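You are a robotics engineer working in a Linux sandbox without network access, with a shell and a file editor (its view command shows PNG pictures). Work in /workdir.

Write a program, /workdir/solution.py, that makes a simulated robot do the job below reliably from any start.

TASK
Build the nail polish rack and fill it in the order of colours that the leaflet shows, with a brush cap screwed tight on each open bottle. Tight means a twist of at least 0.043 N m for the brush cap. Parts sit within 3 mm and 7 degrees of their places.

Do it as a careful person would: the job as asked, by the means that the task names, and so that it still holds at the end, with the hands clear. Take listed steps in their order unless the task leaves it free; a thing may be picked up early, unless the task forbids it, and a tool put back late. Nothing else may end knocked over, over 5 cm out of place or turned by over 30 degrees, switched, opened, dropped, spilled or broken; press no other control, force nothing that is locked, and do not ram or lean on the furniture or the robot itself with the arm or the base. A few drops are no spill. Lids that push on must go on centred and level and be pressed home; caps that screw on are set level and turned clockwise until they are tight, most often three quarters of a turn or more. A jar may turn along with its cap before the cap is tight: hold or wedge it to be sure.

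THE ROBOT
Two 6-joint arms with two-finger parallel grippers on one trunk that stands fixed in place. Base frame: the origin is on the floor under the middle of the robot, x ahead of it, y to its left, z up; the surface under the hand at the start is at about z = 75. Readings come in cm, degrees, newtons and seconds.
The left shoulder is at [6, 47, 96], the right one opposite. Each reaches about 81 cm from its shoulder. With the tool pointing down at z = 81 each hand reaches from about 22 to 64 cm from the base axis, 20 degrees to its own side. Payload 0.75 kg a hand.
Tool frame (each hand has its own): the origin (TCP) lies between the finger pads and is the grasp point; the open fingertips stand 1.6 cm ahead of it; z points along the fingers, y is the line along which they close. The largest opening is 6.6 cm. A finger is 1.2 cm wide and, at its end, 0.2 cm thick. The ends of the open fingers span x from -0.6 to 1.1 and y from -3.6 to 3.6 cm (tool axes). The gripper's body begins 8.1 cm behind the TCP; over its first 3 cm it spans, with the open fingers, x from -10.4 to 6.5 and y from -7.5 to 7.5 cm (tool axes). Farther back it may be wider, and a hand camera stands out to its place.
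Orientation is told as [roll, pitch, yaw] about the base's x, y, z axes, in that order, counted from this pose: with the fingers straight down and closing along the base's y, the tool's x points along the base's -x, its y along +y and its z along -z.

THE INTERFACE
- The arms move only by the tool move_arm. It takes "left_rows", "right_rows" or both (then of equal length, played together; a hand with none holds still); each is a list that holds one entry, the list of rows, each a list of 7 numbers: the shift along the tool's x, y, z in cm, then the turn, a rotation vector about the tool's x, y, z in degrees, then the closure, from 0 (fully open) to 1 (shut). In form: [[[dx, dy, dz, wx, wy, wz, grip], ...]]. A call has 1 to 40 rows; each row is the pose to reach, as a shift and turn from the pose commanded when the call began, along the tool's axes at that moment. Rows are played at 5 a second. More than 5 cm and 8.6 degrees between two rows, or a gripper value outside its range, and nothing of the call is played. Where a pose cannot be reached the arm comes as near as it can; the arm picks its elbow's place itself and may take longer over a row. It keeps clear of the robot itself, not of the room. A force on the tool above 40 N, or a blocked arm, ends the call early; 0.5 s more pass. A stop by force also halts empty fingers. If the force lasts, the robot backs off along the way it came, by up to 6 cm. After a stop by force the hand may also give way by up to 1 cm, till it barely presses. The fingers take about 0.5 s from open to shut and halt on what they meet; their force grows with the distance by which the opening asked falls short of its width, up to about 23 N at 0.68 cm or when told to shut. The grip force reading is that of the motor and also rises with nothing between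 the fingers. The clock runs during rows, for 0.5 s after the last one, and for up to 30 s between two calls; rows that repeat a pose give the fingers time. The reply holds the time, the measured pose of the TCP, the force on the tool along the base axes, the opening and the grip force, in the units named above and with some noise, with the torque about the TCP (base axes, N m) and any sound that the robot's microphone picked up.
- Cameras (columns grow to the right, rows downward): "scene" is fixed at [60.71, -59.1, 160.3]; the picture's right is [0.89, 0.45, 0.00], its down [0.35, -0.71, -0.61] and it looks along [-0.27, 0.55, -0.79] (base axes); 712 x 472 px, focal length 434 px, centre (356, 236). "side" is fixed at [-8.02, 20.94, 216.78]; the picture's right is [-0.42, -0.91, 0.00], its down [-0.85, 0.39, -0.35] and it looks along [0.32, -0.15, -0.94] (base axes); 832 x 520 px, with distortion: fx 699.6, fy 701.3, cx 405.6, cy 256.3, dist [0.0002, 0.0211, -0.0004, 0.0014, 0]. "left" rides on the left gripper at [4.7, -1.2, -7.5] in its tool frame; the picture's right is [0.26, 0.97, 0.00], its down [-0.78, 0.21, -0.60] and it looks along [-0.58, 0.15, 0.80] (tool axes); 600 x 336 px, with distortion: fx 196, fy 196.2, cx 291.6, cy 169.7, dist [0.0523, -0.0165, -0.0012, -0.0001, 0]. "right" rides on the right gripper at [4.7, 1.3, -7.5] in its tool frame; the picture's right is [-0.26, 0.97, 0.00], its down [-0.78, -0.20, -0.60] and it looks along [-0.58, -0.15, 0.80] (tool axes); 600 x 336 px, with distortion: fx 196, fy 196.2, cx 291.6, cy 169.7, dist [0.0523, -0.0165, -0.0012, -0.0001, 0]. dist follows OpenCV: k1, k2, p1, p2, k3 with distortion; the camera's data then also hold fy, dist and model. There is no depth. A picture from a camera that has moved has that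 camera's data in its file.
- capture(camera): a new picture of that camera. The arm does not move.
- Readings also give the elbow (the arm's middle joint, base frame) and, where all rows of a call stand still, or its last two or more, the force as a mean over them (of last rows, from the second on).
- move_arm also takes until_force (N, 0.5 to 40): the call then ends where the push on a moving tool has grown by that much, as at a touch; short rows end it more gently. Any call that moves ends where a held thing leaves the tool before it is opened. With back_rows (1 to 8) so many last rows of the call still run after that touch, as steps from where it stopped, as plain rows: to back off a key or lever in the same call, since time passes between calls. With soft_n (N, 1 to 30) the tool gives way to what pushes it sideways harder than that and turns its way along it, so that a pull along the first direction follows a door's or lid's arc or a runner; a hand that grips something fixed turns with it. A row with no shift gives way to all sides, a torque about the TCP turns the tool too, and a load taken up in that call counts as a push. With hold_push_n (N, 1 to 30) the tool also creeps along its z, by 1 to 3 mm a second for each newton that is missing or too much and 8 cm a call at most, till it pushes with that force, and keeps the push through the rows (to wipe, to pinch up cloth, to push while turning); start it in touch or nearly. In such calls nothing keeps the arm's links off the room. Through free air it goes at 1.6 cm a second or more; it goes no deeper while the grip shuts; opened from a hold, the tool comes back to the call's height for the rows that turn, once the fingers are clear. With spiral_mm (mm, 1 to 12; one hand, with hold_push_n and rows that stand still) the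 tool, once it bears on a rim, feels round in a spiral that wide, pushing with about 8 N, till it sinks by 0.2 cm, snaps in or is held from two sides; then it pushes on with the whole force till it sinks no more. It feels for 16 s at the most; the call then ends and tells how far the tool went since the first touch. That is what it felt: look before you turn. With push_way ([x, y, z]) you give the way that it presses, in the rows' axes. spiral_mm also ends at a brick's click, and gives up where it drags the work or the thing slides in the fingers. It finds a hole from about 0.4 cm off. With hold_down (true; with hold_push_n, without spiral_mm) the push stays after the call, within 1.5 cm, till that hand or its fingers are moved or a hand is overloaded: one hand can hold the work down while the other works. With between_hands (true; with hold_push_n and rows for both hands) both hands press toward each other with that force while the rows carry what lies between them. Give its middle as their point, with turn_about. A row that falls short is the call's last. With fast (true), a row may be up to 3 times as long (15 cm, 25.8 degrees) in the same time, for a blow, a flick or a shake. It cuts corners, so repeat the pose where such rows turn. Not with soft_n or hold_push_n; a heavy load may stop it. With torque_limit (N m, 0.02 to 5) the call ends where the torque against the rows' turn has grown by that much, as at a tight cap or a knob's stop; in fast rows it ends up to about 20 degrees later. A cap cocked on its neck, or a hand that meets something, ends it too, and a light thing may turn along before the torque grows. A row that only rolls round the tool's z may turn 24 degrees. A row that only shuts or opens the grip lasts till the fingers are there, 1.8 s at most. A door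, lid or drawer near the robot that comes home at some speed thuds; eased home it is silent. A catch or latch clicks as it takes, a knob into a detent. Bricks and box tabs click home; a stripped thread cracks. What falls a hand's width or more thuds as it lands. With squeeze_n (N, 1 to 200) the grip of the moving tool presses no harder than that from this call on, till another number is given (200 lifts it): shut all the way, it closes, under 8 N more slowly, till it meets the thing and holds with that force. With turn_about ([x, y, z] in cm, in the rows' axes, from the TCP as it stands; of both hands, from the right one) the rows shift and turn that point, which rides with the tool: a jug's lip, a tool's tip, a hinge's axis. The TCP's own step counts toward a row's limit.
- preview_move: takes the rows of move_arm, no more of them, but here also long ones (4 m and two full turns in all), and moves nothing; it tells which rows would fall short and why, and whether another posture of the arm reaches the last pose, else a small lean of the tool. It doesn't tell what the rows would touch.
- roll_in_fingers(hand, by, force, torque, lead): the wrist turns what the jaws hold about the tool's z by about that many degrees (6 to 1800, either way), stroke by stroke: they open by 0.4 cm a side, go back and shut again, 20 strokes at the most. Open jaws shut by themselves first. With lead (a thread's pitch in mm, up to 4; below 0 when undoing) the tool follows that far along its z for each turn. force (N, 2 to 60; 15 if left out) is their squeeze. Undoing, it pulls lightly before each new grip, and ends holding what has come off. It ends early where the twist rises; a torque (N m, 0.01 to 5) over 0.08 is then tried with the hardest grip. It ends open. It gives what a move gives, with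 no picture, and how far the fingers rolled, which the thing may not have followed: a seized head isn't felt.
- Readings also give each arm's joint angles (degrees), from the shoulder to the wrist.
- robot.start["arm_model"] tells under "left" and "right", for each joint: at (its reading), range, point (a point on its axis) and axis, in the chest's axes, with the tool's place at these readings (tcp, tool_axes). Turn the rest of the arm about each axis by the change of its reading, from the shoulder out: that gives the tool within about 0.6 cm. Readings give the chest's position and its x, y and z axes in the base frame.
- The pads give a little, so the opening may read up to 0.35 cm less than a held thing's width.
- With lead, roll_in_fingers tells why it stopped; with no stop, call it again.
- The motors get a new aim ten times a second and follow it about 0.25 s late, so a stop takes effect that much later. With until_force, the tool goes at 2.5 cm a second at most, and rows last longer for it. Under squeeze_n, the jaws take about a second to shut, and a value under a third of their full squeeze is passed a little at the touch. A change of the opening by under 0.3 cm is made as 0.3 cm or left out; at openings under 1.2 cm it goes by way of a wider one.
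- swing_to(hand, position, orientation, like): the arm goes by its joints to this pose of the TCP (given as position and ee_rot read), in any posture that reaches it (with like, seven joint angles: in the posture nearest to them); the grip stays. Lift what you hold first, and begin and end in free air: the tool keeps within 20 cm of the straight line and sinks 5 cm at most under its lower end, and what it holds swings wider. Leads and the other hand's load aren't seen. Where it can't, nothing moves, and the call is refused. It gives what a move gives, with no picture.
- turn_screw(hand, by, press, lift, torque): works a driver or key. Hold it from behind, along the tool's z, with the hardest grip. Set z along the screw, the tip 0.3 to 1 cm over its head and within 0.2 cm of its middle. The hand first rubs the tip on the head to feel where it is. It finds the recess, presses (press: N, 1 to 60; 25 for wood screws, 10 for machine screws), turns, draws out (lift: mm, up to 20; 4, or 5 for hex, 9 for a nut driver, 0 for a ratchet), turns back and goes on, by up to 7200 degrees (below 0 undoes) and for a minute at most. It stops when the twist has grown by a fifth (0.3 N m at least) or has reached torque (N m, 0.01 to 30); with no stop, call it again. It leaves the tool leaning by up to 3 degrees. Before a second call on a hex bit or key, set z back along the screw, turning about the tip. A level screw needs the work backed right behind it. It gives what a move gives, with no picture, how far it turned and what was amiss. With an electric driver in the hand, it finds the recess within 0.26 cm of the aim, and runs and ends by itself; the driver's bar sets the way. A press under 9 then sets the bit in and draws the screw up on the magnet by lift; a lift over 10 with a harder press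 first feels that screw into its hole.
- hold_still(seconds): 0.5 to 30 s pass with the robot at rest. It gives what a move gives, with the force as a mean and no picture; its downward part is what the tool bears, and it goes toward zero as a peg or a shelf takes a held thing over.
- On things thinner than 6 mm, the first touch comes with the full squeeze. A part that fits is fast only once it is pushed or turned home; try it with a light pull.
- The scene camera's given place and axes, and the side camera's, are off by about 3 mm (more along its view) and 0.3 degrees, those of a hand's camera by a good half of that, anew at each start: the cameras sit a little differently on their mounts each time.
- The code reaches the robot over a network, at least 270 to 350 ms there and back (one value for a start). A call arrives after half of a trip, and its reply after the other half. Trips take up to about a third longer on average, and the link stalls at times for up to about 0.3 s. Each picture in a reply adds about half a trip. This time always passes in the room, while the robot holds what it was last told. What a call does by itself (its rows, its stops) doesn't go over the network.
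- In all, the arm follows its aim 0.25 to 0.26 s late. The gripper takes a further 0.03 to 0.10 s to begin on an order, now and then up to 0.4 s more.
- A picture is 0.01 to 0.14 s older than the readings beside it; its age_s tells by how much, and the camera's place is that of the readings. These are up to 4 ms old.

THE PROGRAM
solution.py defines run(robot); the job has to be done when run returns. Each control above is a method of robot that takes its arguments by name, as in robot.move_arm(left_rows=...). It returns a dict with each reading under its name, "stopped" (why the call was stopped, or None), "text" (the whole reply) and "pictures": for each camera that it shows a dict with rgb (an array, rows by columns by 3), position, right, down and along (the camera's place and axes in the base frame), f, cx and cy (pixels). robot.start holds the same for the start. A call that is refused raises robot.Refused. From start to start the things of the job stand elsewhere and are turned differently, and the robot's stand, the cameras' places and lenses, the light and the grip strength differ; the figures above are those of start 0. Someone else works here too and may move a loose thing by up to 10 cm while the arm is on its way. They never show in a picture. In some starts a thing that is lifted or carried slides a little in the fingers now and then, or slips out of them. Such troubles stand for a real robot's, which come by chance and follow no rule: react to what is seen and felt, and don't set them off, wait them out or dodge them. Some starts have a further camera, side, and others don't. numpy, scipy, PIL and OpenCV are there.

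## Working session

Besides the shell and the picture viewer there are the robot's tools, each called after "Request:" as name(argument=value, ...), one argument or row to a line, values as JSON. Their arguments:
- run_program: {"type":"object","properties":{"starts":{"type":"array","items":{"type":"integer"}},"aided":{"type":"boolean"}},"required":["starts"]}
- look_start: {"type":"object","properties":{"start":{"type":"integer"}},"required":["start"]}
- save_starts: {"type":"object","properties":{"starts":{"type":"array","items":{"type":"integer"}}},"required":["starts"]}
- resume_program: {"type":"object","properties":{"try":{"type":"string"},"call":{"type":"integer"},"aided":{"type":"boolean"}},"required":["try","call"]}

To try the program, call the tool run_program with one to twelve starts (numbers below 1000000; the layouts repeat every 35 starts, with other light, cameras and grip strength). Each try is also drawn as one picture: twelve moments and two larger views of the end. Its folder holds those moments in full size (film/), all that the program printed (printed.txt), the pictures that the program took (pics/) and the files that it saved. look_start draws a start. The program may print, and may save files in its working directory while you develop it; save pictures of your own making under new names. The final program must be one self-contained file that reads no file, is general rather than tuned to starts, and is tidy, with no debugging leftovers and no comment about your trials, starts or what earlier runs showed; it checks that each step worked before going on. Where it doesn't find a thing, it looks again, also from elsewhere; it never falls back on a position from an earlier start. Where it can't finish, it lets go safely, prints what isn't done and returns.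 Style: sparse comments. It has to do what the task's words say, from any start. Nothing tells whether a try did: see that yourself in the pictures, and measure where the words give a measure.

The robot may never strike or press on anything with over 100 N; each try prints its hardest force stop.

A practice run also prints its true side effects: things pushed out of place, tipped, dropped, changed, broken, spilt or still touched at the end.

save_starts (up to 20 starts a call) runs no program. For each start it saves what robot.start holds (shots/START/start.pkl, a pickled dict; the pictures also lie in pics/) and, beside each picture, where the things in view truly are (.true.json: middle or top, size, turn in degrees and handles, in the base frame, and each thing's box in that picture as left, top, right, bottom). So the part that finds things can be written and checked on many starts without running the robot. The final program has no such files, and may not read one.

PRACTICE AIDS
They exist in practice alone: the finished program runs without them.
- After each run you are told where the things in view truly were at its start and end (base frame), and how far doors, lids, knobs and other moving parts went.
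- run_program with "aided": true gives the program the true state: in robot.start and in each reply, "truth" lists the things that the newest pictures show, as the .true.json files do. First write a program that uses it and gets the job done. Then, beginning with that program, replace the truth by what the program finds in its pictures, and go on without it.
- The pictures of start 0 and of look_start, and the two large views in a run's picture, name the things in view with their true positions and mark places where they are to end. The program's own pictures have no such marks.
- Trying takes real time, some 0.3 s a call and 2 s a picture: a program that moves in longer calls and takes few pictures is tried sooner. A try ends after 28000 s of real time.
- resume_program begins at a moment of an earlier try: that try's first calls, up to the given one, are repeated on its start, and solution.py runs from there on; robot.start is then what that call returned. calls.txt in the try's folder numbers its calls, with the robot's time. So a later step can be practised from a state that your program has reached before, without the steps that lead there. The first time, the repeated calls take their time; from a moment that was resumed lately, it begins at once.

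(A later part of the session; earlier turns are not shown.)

```bash
cd /workdir; ls; wc -l parts/*
```

```text
build.py
dev.py
lg
lib.py
lst.py
mont.py
old
ov.py
parts
parts_040
pics
plot.py
py
resume.txt
runs
shots
solution.py
src
start0
sub.py
t.py
v
   191 parts/a_math.py
   176 parts/b_shapes.py
    58 parts/c_gripper.py
   172 parts/d_filter.py
    56 parts/d_palette.py
   258 parts/e_vision.py
   252 parts/f_arm.py
   258 parts/g_world.py
    70 parts/h_find.py
   165 parts/h_small.py
    58 parts/h_space.py
   296 parts/i_plan.py
   216 parts/j_handle.py
   231 parts/k_survey.py
    92 parts/l_site.py
   100 parts/m_screw.py
   233 parts/n_job.py
  2882 total
```

```bash
cd /workdir; cat parts/m_screw.py; cat parts/n_job.py
```

```text
# ---------------------------------------------------------------- screwing a cap on

PITCH, CAP_WIDTH, ROLL_OPENING = 0.33, 1.65, 3.4
ROLL_LIMIT, SCREW_SQUEEZE, TIGHT = 158, 15, 0.07


class Twister:
    """A hand that stands straight over a bottle and rolls about the bottle's axis."""

    def __init__(self, world, cap, bottle):
        self.world, self.cap, self.bottle = world, cap, bottle
        self.arm = world.nearest_first(bottle.at)[0]

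    def gap(self):
        """How far the cap is above its seat."""
        return self.cap.middle[2] - CAP_LENGTH / 2 - self.bottle.place.T[2, 3] - CAP_SEAT

    def joints(self, roll, gap):
        """Joint angles with the wrist at a roll and the fingers round a cap that is so far above its seat."""
        at = apply(self.bottle.T, (0, 0, NECK_TOP))
        at[2] = self.bottle.place.T[2, 3] + CAP_SEAT + gap + 1.2 + TIP
        yaw = 0
        for _ in range(3):
            q = self.arm.solve(pose(rz(yaw) @ FINGERS_DOWN, at) @ shift(-PAD_X, 0, 0))
            if q is None:
                raise Failed(f'the hand does not reach over the {self.bottle}')
            yaw += wrap(q[5] - roll)
        return q

    def look(self):
        self.cap.doubt((0.05, 0.05, 0.15, 2, 2, 0))
        self.world.track(self.bottle, check_on(self.world, self.cap, [self.arm], (0.2, 0.2, 0.4, 8, 8, 0)))

    def roll(self, to, gap, lead=PITCH, step=8.0, **options):
        """Roll with the other joints kept at the same edge of their play. True if the twist stopped it."""
        arm, start = self.arm, self.arm.q[5]
        offset = arm.command - self.joints(start, gap)
        rolls = np.linspace(start, to, int(abs(to - start) / step) + 2)[1:]
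        commands = [self.joints(roll, gap - lead * (roll - start) / 360) + offset for roll in rolls]
        return any(arm.send(commands[k:k + 40], **options)['stopped'] for k in range(0, len(commands), 40))

    def grip(self, roll, gap):
        arm = self.arm
        tool = arm.pose_of(self.joints(roll, gap))
        arm.line(shift(0, 0, 0.6) @ tool, 0.5)
        arm.trim(shift(0, 0, 0.6) @ tool, 0.1, weights=(1, 1, 0.2))
        arm.line(tool, 0.25)
        log('twister', arm.miss(tool), gap)  #dbg
        if not arm.shut_on(CAP_WIDTH, SCREW_SQUEEZE):
            arm.release(ROLL_OPENING)
            arm.line(shift(0, 0, 5) @ arm.T)
            raise Lost(self.cap, 'is not between the fingers')

    def lift(self, roll):
        """Let go, rise and roll the wrist."""
        self.arm.release(ROLL_OPENING)
        self.arm.line(shift(0, 0, 3) @ self.arm.T, 0.7)
        self.arm.sweep([np.r_[self.arm.q[:5], roll]], 1.0)

    def stroke(self, gap):
        """Turn clockwise as far as the wrist goes. True if the cap holds against two tries at the full twist."""
        arm, stops = self.arm, []
        while arm.q[5] < ROLL_LIMIT - 25 and len(stops) < 8:
            gap -= PITCH * (arm.q[5] - (stops[-1] if stops else -ROLL_LIMIT)) / 360
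            if not self.roll(ROLL_LIMIT, gap, step=3 if stops else 8, torque_limit=TIGHT):
                return False
            stops.append(arm.q[5])
            log('twist stop', stops, state(arm))  #dbg
            if len(stops) > 2 and stops[-1] - stops[-3] < 45:
                return True
        return False


def screw(world, cap, bottle):
    hand = Twister(world, cap, bottle)
    arm = hand.arm
    world.park(arm.other)
    arm.open_to(ROLL_OPENING)
    world.go(arm, hand.joints(-ROLL_LIMIT, hand.gap() + 3))
    hand.look()
    for _ in range(8):
        gap = np.clip(hand.gap(), 0, 1.1)
        hand.grip(-ROLL_LIMIT, gap)
        holds = hand.stroke(gap)
        cap.put(shift(0, 0, CAP_SEAT + max(gap - PITCH * (arm.q[5] + ROLL_LIMIT) / 360, 0)), (0.04, 0.04, 0.15, 1, 1, 1), bottle)
        hand.lift(arm.q[5] if holds else -ROLL_LIMIT)
        hand.look()
        log('stroke', str(bottle), holds, gap, hand.gap(), cap.local[:3, 3], angle(cap.local[:3, 2], UP))  #dbg
        checkpoint('stroke')  #dbg
        if holds and hand.gap() < 0.22:
            return
        if holds:
            hand.lift(ROLL_LIMIT)
            hand.grip(ROLL_LIMIT, hand.gap())
            hand.roll(-ROLL_LIMIT, hand.gap(), lead=0)
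            hand.lift(-ROLL_LIMIT)
            hand.look()
    raise Failed(f'the cap on the {bottle} does not tighten')


# ---------------------------------------------------------------- the job

DOUBTFUL = 12


def straighten(cap):
    """A cap is round: roll its frame so that the grasps of a lying one lie level."""
    if cap.kind == 'cap' and abs(cap.T[2, 2]) < 0.8:
        cap.put(cap.T @ pose(rz(np.arctan2(-cap.T[2, 1], -cap.T[2, 0]) / RAD)), (0.15, 0.15, 0.1, 2, 2, 2))


class Job:
    def __init__(self, robot):
        self.world = World(robot)
        self.order, self.shunned, self.lost = {}, [], []

    @property
    def base(self):
        return self.world.all('base')[0]

    def persist(self, step, *args, tries=6):
        """Do a step; after a mishap, free the hands, find what is lost and try again. Gives None if it cannot be done."""
        for _ in range(tries):
            try:
                self.recover()
                return step(*args)
            except Failed as trouble:
                print(f'Trouble: {trouble}.')
                log('TROUBLE', str(trouble), self.world.robot.n)  #dbg
                if isinstance(trouble, Lost) and trouble.thing not in self.lost:
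                    self.lost.append(trouble.thing)
                checkpoint('trouble')  #dbg
        return None

    def recover(self):
        for arm in self.world.arms.values():
            if arm.held:
                self.empty(arm)
            elif arm.grip == 1:
                arm.release(min(arm.width + 1, OPEN))
        while self.lost:
            find_again(self.world, self.lost[0])
            self.lost.pop(0)

    def empty(self, arm):
        """Set down what a hand holds at a free spot."""
        places = [p for group in rest_places(self.world, arm.held) for p in group if p.holder not in self.lost]
        leg = min(ends_for_held(self.world, arm, places), key=lambda leg: leg.cost, default=Leg())
        if leg.cost == np.inf:
            raise Failed(f'there is no room to set the {arm.held} down')
        Setter(self.world, leg).run()

    def carry(self, thing, leg):
        log('LEG', str(thing), leg.arm.name, leg.cost, leg.total, 'ROUGH' * leg.start.grasps.rough, leg.end.goal.final, 'w', leg.start.grasps.width[leg.k], 'tilts', angle(leg.start.tools[leg.k][:3, 2], -UP), angle(leg.end.tools[leg.k][:3, 2], -UP), np.array([leg.start.opening(leg.k), leg.end.opening(leg.k)]).ravel(), thing.middle, angle(thing.T[:3, 2], UP))  #dbg
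        self.shunned.append((leg.arm, leg.start.tools[leg.k]))
        if leg.start.grasps.rough:
            fetch(self.world, thing, leg)
        else:
            take(self.world, thing, leg)
            Setter(self.world, leg).run()
            self.shunned.clear()
        log('END', str(thing), leg.end.goal.offset(thing), gap(thing.T, leg.end.goal.T)[1], true_of(self.world, thing))  #dbg
        checkpoint('carried ' + str(thing))  #dbg

    def set_aside(self, things):
        """Move the first of these things that can be moved to a free spot."""
        for planner, thing in itertools.product((plan, plan_fetch), things):
            straighten(thing)
            leg = planner(self.world, thing, shunned=self.shunned)
            if leg.arm:
                return self.carry(thing, leg)
        raise Failed(f'the {things[0]} cannot be taken')

    def neighbours(self, thing, point):
        far = {t: np.linalg.norm(apply(t.T, t.shape.skin) - point, axis=1).min() for t in self.world.loose()}
        return sorted((t for t in far if far[t] < 13 and t is not thing), key=far.get)

    def make_way(self, thing, places):
        """Move what keeps the hand from a thing or from its place; or else the thing itself, into the open."""
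        near = self.neighbours(thing, thing.middle) + self.neighbours(thing, places[0].T[:3, 3])
        for ignoring in [[t] for t in near[:4]] + [near] * (len(near) > 1):
            if plan(self.world, thing, places, self.shunned, ignoring=ignoring).total < DOUBTFUL:
                return self.set_aside(ignoring)
        leg = plan_fetch(self.world, thing, self.shunned)
        if leg.arm:
            return self.carry(thing, leg)
        return self.set_aside(near + [thing])

    def fill(self, things, places):
        """The one of these things that sits at one of these places; if none does, one is put there."""
        for attempt in range(9):
            for thing, place in itertools.product(things, places):
                if thing.place and thing.place.holder is place.holder and norm((thing.place.T - place.T)[:3, 3]) < 1:
                    return thing
                if not thing.place and place.holds(thing):
                    thing.hand_over(place.holder)
                    thing.place = place
                    return thing
            loose = [t for t in things if t in self.world.loose()]
            if not loose:
                raise Lost(next(t for t in things if not t.place), 'is missing')
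            for thing in loose:
                straighten(thing)
            legs = {t: plan(self.world, t, places, self.shunned, True) for t in loose}
            if min(leg.total for leg in legs.values()) > EXTRA_LEG + 1.5:
                legs = {t: plan(self.world, t, places, self.shunned) for t in loose}
            thing = min(loose, key=lambda t: legs[t].total)
            if legs[thing].arm:
                self.carry(thing, legs[thing])
            else:
                self.make_way(loose[attempt % len(loose)], places)
        raise Failed(f'no way was found to put the {things[0]} in its place')

    def place_base(self):
        """Drag the base to where both hands can work on it."""
        world, stuck = self.world, []
        for _ in range(10):
            site = choose_site(world, self.base, self.order, stuck)
            if site is None:
                break
            way, arm, grasp, blocking = site
            world.kept_free = [(T, BASE.solids + (0, 0, 0, 2, 2, 0, 0)) for T in way]
            if not blocking:
                drag(world, self.base, arm, grasp, way[-1])
                checkpoint('dragged')  #dbg
            elif any(planner(world, thing).arm for planner in (plan, plan_fetch) for thing in blocking):
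                self.set_aside(blocking)
            else:
                stuck += blocking
        world.kept_free = []

    def set_sides(self):
        if not any(thing.holder is self.base for thing in self.world.things):
            self.place_base()
        slots = [side_places(self.base, x) for x in both(SLOT_X)]
        slots.sort(key=lambda places: -norm(places[0].T[:3, 3] - SHOULDER['left']))
        return [self.fill(self.world.all('side'), places) for places in slots]

    def set_tiers(self):
        """Front to back, as the fingers need the room behind each tier."""
        return {row: self.fill(self.world.all('tier'), tier_places(self.base, row)) for row in (-1, 0, 1)}

    def set_bottle(self, bottle):
        row, column = self.order[bottle.colour]
        return self.fill([bottle], bottle_places(self.set_tiers()[row], row, column))

    def close(self, bottle):
        world = self.world
        self.set_bottle(bottle)
        if all(cap.place and cap.place.holder is not bottle for cap in world.all('cap')):
            world.expect('cap', CAP, world.middle + HEAP)
        cap = self.fill(world.all('cap'), cap_places(bottle))
        screw(world, cap, bottle)
        world.things.remove(cap)
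        bottle.shape = BOTTLE[True]
        checkpoint('screwed')  #dbg

    def build(self):
        """The leaflet's steps: the sides, the tiers, the bottles from the back row to the front, the caps."""
        def rank(bottle):
            row, column = self.order[bottle.colour]
            pocket = apply(self.base.T, pocket_pose(row, column)[:3, 3])
            return -row, bottle.shape is BOTTLE[True], -norm(pocket - SHOULDER['right'])

        if not (self.persist(self.set_sides, tries=10) and self.persist(self.set_tiers, tries=10)):
            return
        bottles = sorted(self.world.all('bottle'), key=rank)
        for bottle in bottles * 2:
            if not bottle.place:
                self.persist(self.set_bottle, bottle)
        for bottle in sorted(bottles, key=lambda b: self.order[b.colour][0]):
            if bottle.place and bottle.shape is BOTTLE[False]:
                self.persist(self.close, bottle)

    def inspect(self):
        """Look over the bottles in the rack once more."""
        world, bottles, views = self.world, [b for b in self.world.all('bottle') if b.place], []
        arm = world.nearest_first(self.base.at)[0]
        world.open_up(arm)
        world.park(arm.other)
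        for bottle in bottles[::3]:
            if world.turn_to(arm, bottle, views):
                views += world.look(arm)
        for bottle in bottles:
            bottle.doubt((0.05, 0.05, 0.1, 1, 1, 1))
            if confirm(world, bottle, views, (0.3, 0.3, 0.6, 8, 8, 8)) is False or not bottle.place.holds(bottle):
                self.lost.append(bottle)
        log('inspected', [str(t) for t in self.lost])  #dbg
        self.recover()

    def undone(self):
        if not self.order:
            return ['nothing has been built']
        things = self.world.things
        return ([f'the {t} is not in its place' for t in things if t.kind in ('side', 'tier', 'bottle') and not t.place]
                + [f'the {t} has no tight cap' for t in things if t.shape is BOTTLE[False] and not t.missing])

    def withdraw(self):
        for arm in self.world.arms.values():
            self.world.park(arm)
        return True

    def lay_down(self):
        """The last resort: lower what is still held till it touches, and let go."""
        for arm in self.world.arms.values():
            if arm.held:
                hull = apply(arm.held.T, arm.held.shape.skin)
                arm.line(shift(0, 0, (ground(self.world, hull) - hull[:, 2]).max()) @ arm.T, 0.4, until_force=8)
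                let_go(arm, None, min(arm.width + 1.5, OPEN))
        self.withdraw()

    def do(self):
        self.order = survey(self.world)
        checkpoint('surveyed')  #dbg
        for _ in range(3):
            self.build()
            self.persist(self.inspect, tries=2)
            if not self.undone():
                break
        self.persist(self.withdraw)


def run(robot):
    job = Job(robot)
    try:
        job.do()
    except Failed as trouble:
        print(f'Stopped: {trouble}.')
    with contextlib.suppress(Failed):
        job.lay_down()
    print(f'Not done: {"; ".join(job.undone())}.' if job.undone() else 'The rack is built and filled, and all caps are tight.')
```

```bash
cd /workdir; cat parts/a_math.py parts/b_shapes.py parts/c_gripper.py
```

```text
"""Builds the nail polish rack, fills it as the leaflet shows and screws the brush caps on.

Lengths are in cm and angles in degrees. Poses are 4 x 4 matrices.
"""
import contextlib
import copy
import functools
import itertools

import cv2
import numpy as np
from scipy.ndimage import gaussian_filter
from scipy.optimize import linear_sum_assignment
from scipy.spatial.transform import Rotation

cv2.setNumThreads(1)

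EX, EY, UP = np.eye(3)
RAD = np.pi / 180
FINGERS_DOWN = np.diag([-1.0, 1.0, -1.0])


class Failed(Exception):
    """A step did not work out."""


class Lost(Failed):
    """A thing is not where it was thought to be."""

    def __init__(self, thing, how='is not where it was'):
        super().__init__(f'the {thing} {how}')
        self.thing = thing


# ---------------------------------------------------------------- poses

def unit(v):
    return v / (np.linalg.norm(v, axis=-1, keepdims=True) + 1e-12)


def norm(v):
    return float(np.linalg.norm(v))


def dots(a, b):
    return np.einsum('...i,...i->...', a, b)


def cross(a, b):
    a, b = np.asarray(a), np.asarray(b)
    return a[..., [1, 2, 0]] * b[..., [2, 0, 1]] - a[..., [2, 0, 1]] * b[..., [1, 2, 0]]


def angle(a, b):
    return float(np.arccos(np.clip(unit(a) @ unit(b), -1, 1)) / RAD)


def wrap(a, period=360):
    return (a + period / 2) % period - period / 2


def turn(v):
    return cv2.Rodrigues(np.asarray(v, float) * RAD)[0]


def turn_of(R):
    return cv2.Rodrigues(np.ascontiguousarray(R))[0].ravel() / RAD


def rx(a):
    return turn([a, 0, 0])


def ry(a):
    return turn([0, a, 0])


def rz(a):
    return turn([0, 0, a])


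def pose(R=None, p=(0, 0, 0)):
    T = np.eye(4)
    if R is not None:
        T[:3, :3] = R
    T[:3, 3] = p
    return T


def shift(*p):
    return pose(None, p if len(p) == 3 else p[0])


def flat(x, y, z, yaw):
    return pose(rz(yaw), (x, y, z))


def yaw_of(T):
    return float(np.arctan2(T[1, 0], T[0, 0]) / RAD)


def inv(T):
    return pose(T[:3, :3].T, -T[:3, :3].T @ T[:3, 3])


def apply(T, points):
    return np.asarray(points) @ T[:3, :3].T + T[:3, 3]


def twist(x):
    return pose(turn(x[3:]), x[:3])


def untwist(T):
    return np.r_[T[:3, 3], turn_of(T[:3, :3])]


def gap(A, B):
    """Distance and angle between two poses."""
    d = untwist(inv(A) @ B)
    return norm(d[:3]), norm(d[3:])


def between(A, B, share):
    return A @ twist(share * untwist(inv(A) @ B))


def adjoint(T):
    A = np.zeros((6, 6))
    A[:3, :3] = A[3:, 3:] = T[:3, :3]
    A[:3, 3:] = cross(T[:3, 3], T[:3, :3].T).T * RAD
    return A


def frame(z, x):
    """Rotation with its z axis along z and its x axis as near to x as can be."""
    z = unit(np.asarray(z, float))
    y = unit(cross(z, x))
    return np.array([cross(y, z), y, z]).T


def heading(a):
    return np.array([np.cos(a * RAD), np.sin(a * RAD), 0.0])


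# ---------------------------------------------------------------- arm kinematics

UPPER_ARM, FOREARM, HAND, BEND = 30.585, 30.0, 19.97, 11.227
SHOULDER = {'left': np.array([6.0, 47, 96]), 'right': np.array([6.0, -47, 96])}
JOINT_LOW = np.array([-170, -95, BEND + 18, -130, 10, -168])
JOINT_HIGH = np.array([170, 66, 165, 130, 121, 168])


def links(q):
    """Tool pose, joint axes and points on these axes, all from the shoulder."""
    A = rz(q[0])
    F = A @ ry(q[1] + q[2])
    rolled = F @ rz(q[3])
    R = rolled @ ry(q[4]) @ rz(q[5])
    elbow = UPPER_ARM * (A @ ry(q[1] + BEND))[:, 2]
    wrist = elbow + FOREARM * F[:, 2]
    axes = np.array([UP, A[:, 1], A[:, 1], F[:, 2], rolled[:, 1], R[:, 2]])
    return pose(R, wrist + HAND * R[:, 2]), axes, np.array([0 * UP, 0 * UP, elbow, wrist, wrist, wrist])


def forward(q):
    return links(q)[0]


def inverse(T):
    w = T[:3, 3] - HAND * T[:3, 2]
    c = (w @ w - UPPER_ARM ** 2 - FOREARM ** 2) / (2 * UPPER_ARM * FOREARM)
    if abs(c) > 1:
        return None
    bend = np.arccos(c)
    lean = np.arctan2(np.hypot(w[0], w[1]), w[2]) - np.arctan2(FOREARM * np.sin(bend), UPPER_ARM + FOREARM * c)
    waist = np.arctan2(w[1], w[0])
    M = (rz(waist / RAD) @ ry((lean + bend) / RAD)).T @ T[:3, :3]
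    q = [waist, lean - BEND * RAD, bend + BEND * RAD, np.arctan2(M[1, 2], M[0, 2]),
         np.arccos(min(1.0, max(-1.0, M[2, 2]))), np.arctan2(M[2, 1], -M[2, 0])]
    return np.array(q) / RAD


def weight_torques(q):
    """Rough torque (N m) that the arm's own weight puts on each joint."""
    T, axes, points = links(q)
    elbow, wrist = points[2], points[3]
    centres = np.array([0.7 * elbow, (elbow + wrist) / 2, wrist + 9 * T[:3, 2]])
    masses = np.array([[0, 0, 0], [0.8, 0.75, 0.9], [0, 0.75, 0.9], [0, 0, 0.9], [0, 0, 0.9], [0, 0, 0]])
    levers = (masses[:, :, None] * (centres - points[:, None])).sum(1)
    return dots(cross(levers, -0.0981 * UP), axes)


# ---------------------------------------------------------------- shapes

TABLE, TRAY_TOP, TRAY_HALF = 75.0, 75.6, (15.0, 14.0)
SLOT_X, SLOT_Y, BASE_TOP = 8.2, (-3.85, 6.25), 0.75
ROW_PITCH, ROW_RISE, POCKET_PITCH = 4.7, 2.6, 4.8
SIDE_STEP, TAB_HALF, TAB_HEIGHT, SIDE_FOOT, TONGUE_HALF = 0.4, 0.8, 1.4, -3.4, 5.0
POCKET_DEPTH = 1.2
BODY_HALF, BODY_HEIGHT, BODY_CORNER = 1.35, 3.55, 0.35
NECK_RADIUS, BORE_RADIUS, NECK_TOP = 0.6, 0.35, 4.8
CAP_RADIUS, CAP_TOP_RADIUS, CAP_LENGTH, BRUSH_TIP, CAP_SEAT = 0.9, 0.78, 3.4, -2.4, 3.7
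BRIGHTER, DARKER, EITHER = 1, -1, 2
ALL_ROUND, SQUARE = range(0, 360, 15), (0, 90, 180, 270)


class Shape:
    """Solids (middle, half size, radius of the upright corners) and points along the edges that show."""

    def __init__(self, solids, edges, paints=()):
        self.solids, self.edges, self.paints = np.array(solids, float), np.vstack(edges), paints
        self.skin = np.vstack([skin_of(s) for s in self.solids])


def solid(x, y, z, corner=0.0):
    return [*np.mean([x, y, z], 1), *np.ptp([x, y, z], axis=1) / 2, corner]


def rod(radius, z, x=0.0, y=0.0):
    return solid((x - radius, x + radius), (y - radius, y + radius), z, radius)


def skin_of(s, step=0.7):
    """Points all over the surface of a solid."""
    step = max(step, s[3:6].max() / 10)
    grid = np.stack(np.meshgrid(*[np.linspace(-1, 1, 2 + int(2 * h / step)) for h in s[3:6]]), -1).reshape(-1, 3)
    points = grid[np.abs(grid).max(1) > 0.999] * s[3:6]
    core = np.clip(points[:, :2], s[6] - s[3:5], s[3:5] - s[6])
    out = points[:, :2] - core
    points[:, :2] = core + unit(out) * np.minimum(np.linalg.norm(out, axis=1, keepdims=True), s[6])
    return points + s[:3]


def edge(a, b, face, other, step, radius=0.0, crease=0, outline=EITHER, paint=0):
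    """Points along an edge between two faces. crease and outline tell how the inner side compares
    with the outer one when both faces show, or only one; paint is the kind of colour inside."""
    a, b = np.array(a, float), np.array(b, float)
    length = norm(b - a)
    trim = min(0.12, length / 4)
    count = max(1, round((length - 2 * trim) / step))
    share = (trim + (np.arange(count) + 0.5) / count * (length - 2 * trim)) / length
    rows = np.empty((count, 16))
    rows[:, :3] = a + share[:, None] * (b - a)
    rows[:, 3:] = [*unit(b - a), *face, *other, 0, crease, outline, paint]
    rows[:, 12] = np.interp(share, (0, 1), np.broadcast_to(radius, 2))
    return rows


def rim(x, y, z, step, facing=1, hole=False, **looks):
    """The four edges of a level rectangle."""
    corners = [(x[0], y[0], z), (x[1], y[0], z), (x[1], y[1], z), (x[0], y[1], z)]
    walls = np.array([-EY, EX, EY, -EX]) * (-1 if hole else 1)
    return np.vstack([edge(corners[i], corners[(i + 1) % 4], facing * UP, walls[i], step, **looks) for i in range(4)])


def uprights(x, y, z, step, **looks):
    return np.vstack([edge((x * i, y * j, z[0]), (x * i, y * j, z[1]), EX * i, EY * j, step, **looks)
                      for i in (-1, 1) for j in (-1, 1)])


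def ring(radius, z, count, facing=1, hole=False, **looks):
    rows = []
    for a in np.arange(count) * 360 / count:
        out, along = heading(a), heading(a + 90) * 0.01
        at = out * radius + z * UP
        rows.append(edge(at - along, at + along, facing * UP, -out if hole else out, 1, **looks))
    return np.vstack(rows)


def hole(x, y, z, step):
    return rim(x, y, z, step, hole=True, crease=BRIGHTER, outline=BRIGHTER)


def both(h):
    return -h, h


def base_shape():
    x, y = both(10), both(8.8)
    slots = [hole((s - 0.33, s + 0.33), SLOT_Y, BASE_TOP, 0.35) for s in both(SLOT_X)]
    return Shape([solid(x, y, both(BASE_TOP))],
                 slots + [rim(x, y, BASE_TOP, 0.6, crease=BRIGHTER), rim(x, y, -BASE_TOP, 0.9, -1, outline=DARKER)])


def tray_shape(fittings):
    x, y = both(TRAY_HALF[0]), both(TRAY_HALF[1])
    return Shape([solid(x, y, (-0.6, 0)), *fittings],
                 [rim(x, y, 0, 0.7, outline=DARKER), rim(x, y, -0.6, 0.7, -1, outline=DARKER)])


def tier_shape():
    x, y = both(9.4), both(2.1)
    pockets = [hole((c - 1.4, c + 1.4), both(1.4), 0.8, 0.35) for c in (-POCKET_PITCH, 0, POCKET_PITCH)]
    holes = [hole((c - 0.35, c + 0.35), both(0.85), 0.8, 0.3) for c in both(SLOT_X)]
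    return Shape([solid(x, y, both(0.8))],
                 pockets + holes + [rim(x, y, 0.8, 0.5, crease=BRIGHTER), rim(x, y, -0.8, 0.9, -1)])


def side_shape():
    x, end = both(0.3), 1.5 * ROW_PITCH
    solids = [solid(x, both(TONGUE_HALF), (-4.4, SIDE_FOOT))]
    path = [(-TONGUE_HALF, -4.4), (-TONGUE_HALF, SIDE_FOOT), (-end, SIDE_FOOT)]
    for row in (-1, 0, 1):
        y, z = row * ROW_PITCH, SIDE_STEP + row * ROW_RISE
        solids += [solid(x, (y - ROW_PITCH / 2, y + ROW_PITCH / 2), (SIDE_FOOT, z)),
                   solid(x, (y - TAB_HALF, y + TAB_HALF), (z, z + TAB_HEIGHT))]
        path += [(y - ROW_PITCH / 2, z), (y - TAB_HALF, z), (y - TAB_HALF, z + TAB_HEIGHT),
                 (y + TAB_HALF, z + TAB_HEIGHT), (y + TAB_HALF, z), (y + ROW_PITCH / 2, z)]
    path += [(end, SIDE_FOOT), (TONGUE_HALF, SIDE_FOOT), (TONGUE_HALF, -4.4)]
    edges = []
    for a, b in zip(path, path[1:] + path[:1]):
        out = unit(np.array([0, a[1] - b[1], b[0] - a[0]]))
        edges += [edge((0.3 * s, *a), (0.3 * s, *b), out, s * EX, 0.35, crease=EITHER) for s in (-1, 1)]
    return Shape(solids, edges)


def cap_parts(z):
    top, looks = z + CAP_LENGTH, dict(outline=DARKER, paint=2)
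    wall = uprights(0, 0, (z, top), 0.16, radius=(CAP_RADIUS, CAP_TOP_RADIUS), **looks)
    return [rod(CAP_RADIUS, (z, top))], [wall, ring(CAP_TOP_RADIUS, top, 18, **looks), ring(CAP_RADIUS, z, 18, -1, **looks)]


def cap_shape():
    solids, edges = cap_parts(0)
    brush = uprights(0, 0, (BRUSH_TIP, BRUSH_TIP + 1), 0.13, radius=(0.12, 0.18), outline=DARKER)
    return Shape(solids + [rod(0.17, (BRUSH_TIP, 0))], edges + [brush], (2, 0))


def bottle_shape(capped):
    core = BODY_HALF - BODY_CORNER
    solids = [solid(both(BODY_HALF), both(BODY_HALF), (0, BODY_HEIGHT), BODY_CORNER)]
    edges = [uprights(core, core, (0.25, BODY_HEIGHT - 0.2), 0.2, radius=BODY_CORNER, paint=1)]
    for (z, r, facing), a in itertools.product(((0.2, 0.2, -1), (BODY_HEIGHT - 0.12, 0.12, 1)), SQUARE):
        middle, along = heading(a) * (BODY_HALF - r) + z * UP, heading(a + 90) * core
        edges.append(edge(middle - along, middle + along, facing * UP, heading(a), 0.2, radius=r, paint=1))
    if capped:
        more, others = cap_parts(CAP_SEAT)
        return Shape(solids + more, edges + others, (1, 2))
    edges += [ring(BORE_RADIUS, NECK_TOP, 12, hole=True, crease=BRIGHTER, outline=BRIGHTER), ring(NECK_RADIUS, NECK_TOP, 16),
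              uprights(0, 0, (BODY_HEIGHT + 0.25, NECK_TOP), 0.2, radius=NECK_RADIUS)]
    return Shape(solids + [rod(NECK_RADIUS, (BODY_HEIGHT, NECK_TOP))], edges, (1, 0))


def leaflet_shape():
    x, y = both(21), (0, 30)
    return Shape([solid(x, y, (-13, -0.1))], [rim(x, y, 0, 0.8, crease=EITHER), rim(*MAP, 0, 0.3, crease=DARKER)])


def dryer_shape():
    x, y, corner = 9.5, 10.7, 4.5
    edges = [uprights(x - corner, y - corner, (1.5, 6.5), 0.5, radius=corner)]
    for a, (half, other) in zip(SQUARE, ((x, y), (y, x)) * 2):
        for z, radius, facing in ((1.2, 1.2, -1), (6.2, 2.8, 1)):
            middle, along = heading(a) * (half - radius) + z * UP, heading(a + 90) * (other - corner)
            edges.append(edge(middle - along, middle + along, facing * UP, heading(a), 0.5, radius=radius))
    return Shape([solid(both(x), both(y), (0, 7.4), corner), solid(both(x - 0.9), both(y - 0.9), (7.4, 9.3), corner)], edges)


MAP, MAP_MIDDLE, MAP_PITCH = ((6.5, 14.15), (1.6, 8.35)), np.array([10.32, 5.4, 0]), np.array([1.83, 1.8, 0])
BASE, TIER, SIDE, CAP = base_shape(), tier_shape(), side_shape(), cap_shape()
LEAFLET, DRYER = leaflet_shape(), dryer_shape()
BOTTLE = {capped: bottle_shape(capped) for capped in (False, True)}
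HOLDERS = [(x, -11.4) for x in both(7.6)]
STANDS = [(11.45, y, 2.7) for y in (-10.5, -3.5, 3.5, 10.5)]
TRAY = {'left': tray_shape([solid((x - 5.8, x + 5.8), (y + 0.35 * s, y + s), (0, 1.1)) for x, y in HOLDERS for s in (-1, 1)]),
        'right': tray_shape([rod(1.25, (0, z), x, y) for x, y, z in STANDS])}


# ---------------------------------------------------------------- gripper

OPEN, TIP, PAD_X = 6.6, 1.65, 0.3
# Cross-sections of a finger: z, its two x limits, and how far its inner and outer face stand off the gap.
FINGER = np.array([[TIP, -0.2, 0.85, 0.0, 0.2], [-1.5, -1.25, 1.5, 0.2, 1.45], [-3.4, -1.9, 1.9, 0.35, 2.3],
                   [-4.6, -2.3, 2.6, 0.4, 2.7], [-6.5, -2.6, 2.7, 0.4, 3.0]])
FINGER_LINES = np.array([[[0.85, 0.03, TIP], [1.48, 1.43, -1.5]], [[-0.17, 0.01, TIP], [-1.22, 0.28, -1.5]]])
HAND_SOLIDS = np.array([solid(both(2.6), both(7.5), (-9.6, -6.5)), solid((3.4, 6.4), both(2.6), (-10.5, -6.4)),
                        solid((-10.5, -2.6), both(2.7), (-13.2, -8.1)), solid(both(3.4), both(3.8), (-15, -9.6)),
                        solid(both(3.0), both(3.0), (-23, -15))])
HAND_SKIN = np.vstack([skin_of(s, 1.7) for s in HAND_SOLIDS])


def finger_section(z):
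    return np.array([np.interp(-z, -FINGER[:, 0], FINGER[:, k]) for k in range(1, 5)])


def finger_skin():
    points = []
    for z in (TIP, 1.3, 0.9, 0.4, -0.2, -0.8, -1.5, -2.1, -2.7, -3.4, -4, -4.6, -5.5, -6.5):
        x0, x1, y0, y1 = finger_section(z)
        xs = np.linspace(x0, x1, 2 + int((x1 - x0) / 0.9))
        points += [(x, y, z) for x in xs for y in (y0, y1)]
        points += [(x, (y0 + y1) / 2, z) for x in (x0, x1) if y1 - y0 > 1]
    return np.array(points)


FINGER_SKIN = finger_skin()


def both_fingers(points, width):
    one = points + EY * width / 2
    return np.vstack([one, one * (1, -1, 1)])


def gripper_skin(width):
    return np.vstack([both_fingers(FINGER_SKIN, width), HAND_SKIN])


def gripper_solids(width):
    solids = list(HAND_SOLIDS)
    cuts = (TIP, 0.7, -0.4, -1.6, -3.0, -6.5)
    for front, back in zip(cuts, cuts[1:]):
        x0, x1, _, y = finger_section(back)
        solids += [solid((x0, x1), (s * width / 2, s * (width / 2 + y)), (back, front)) for s in (-1, 1)]
    return np.array(solids)


def finger_edges():
    """The outlines by which a hand's camera finds its own open fingers."""
    edges = []
    for s in (-1, 1):
        outer, inner = (FINGER_LINES + EY * OPEN / 2) * (1, s, 1)
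        edges += [edge(a, b, out, out, 0.12, outline=DARKER)
                  for a, b, out in ((*outer, s * EY), (*inner, -s * EY - EX), (outer[0], inner[0], UP))]
    return np.vstack(edges)
```

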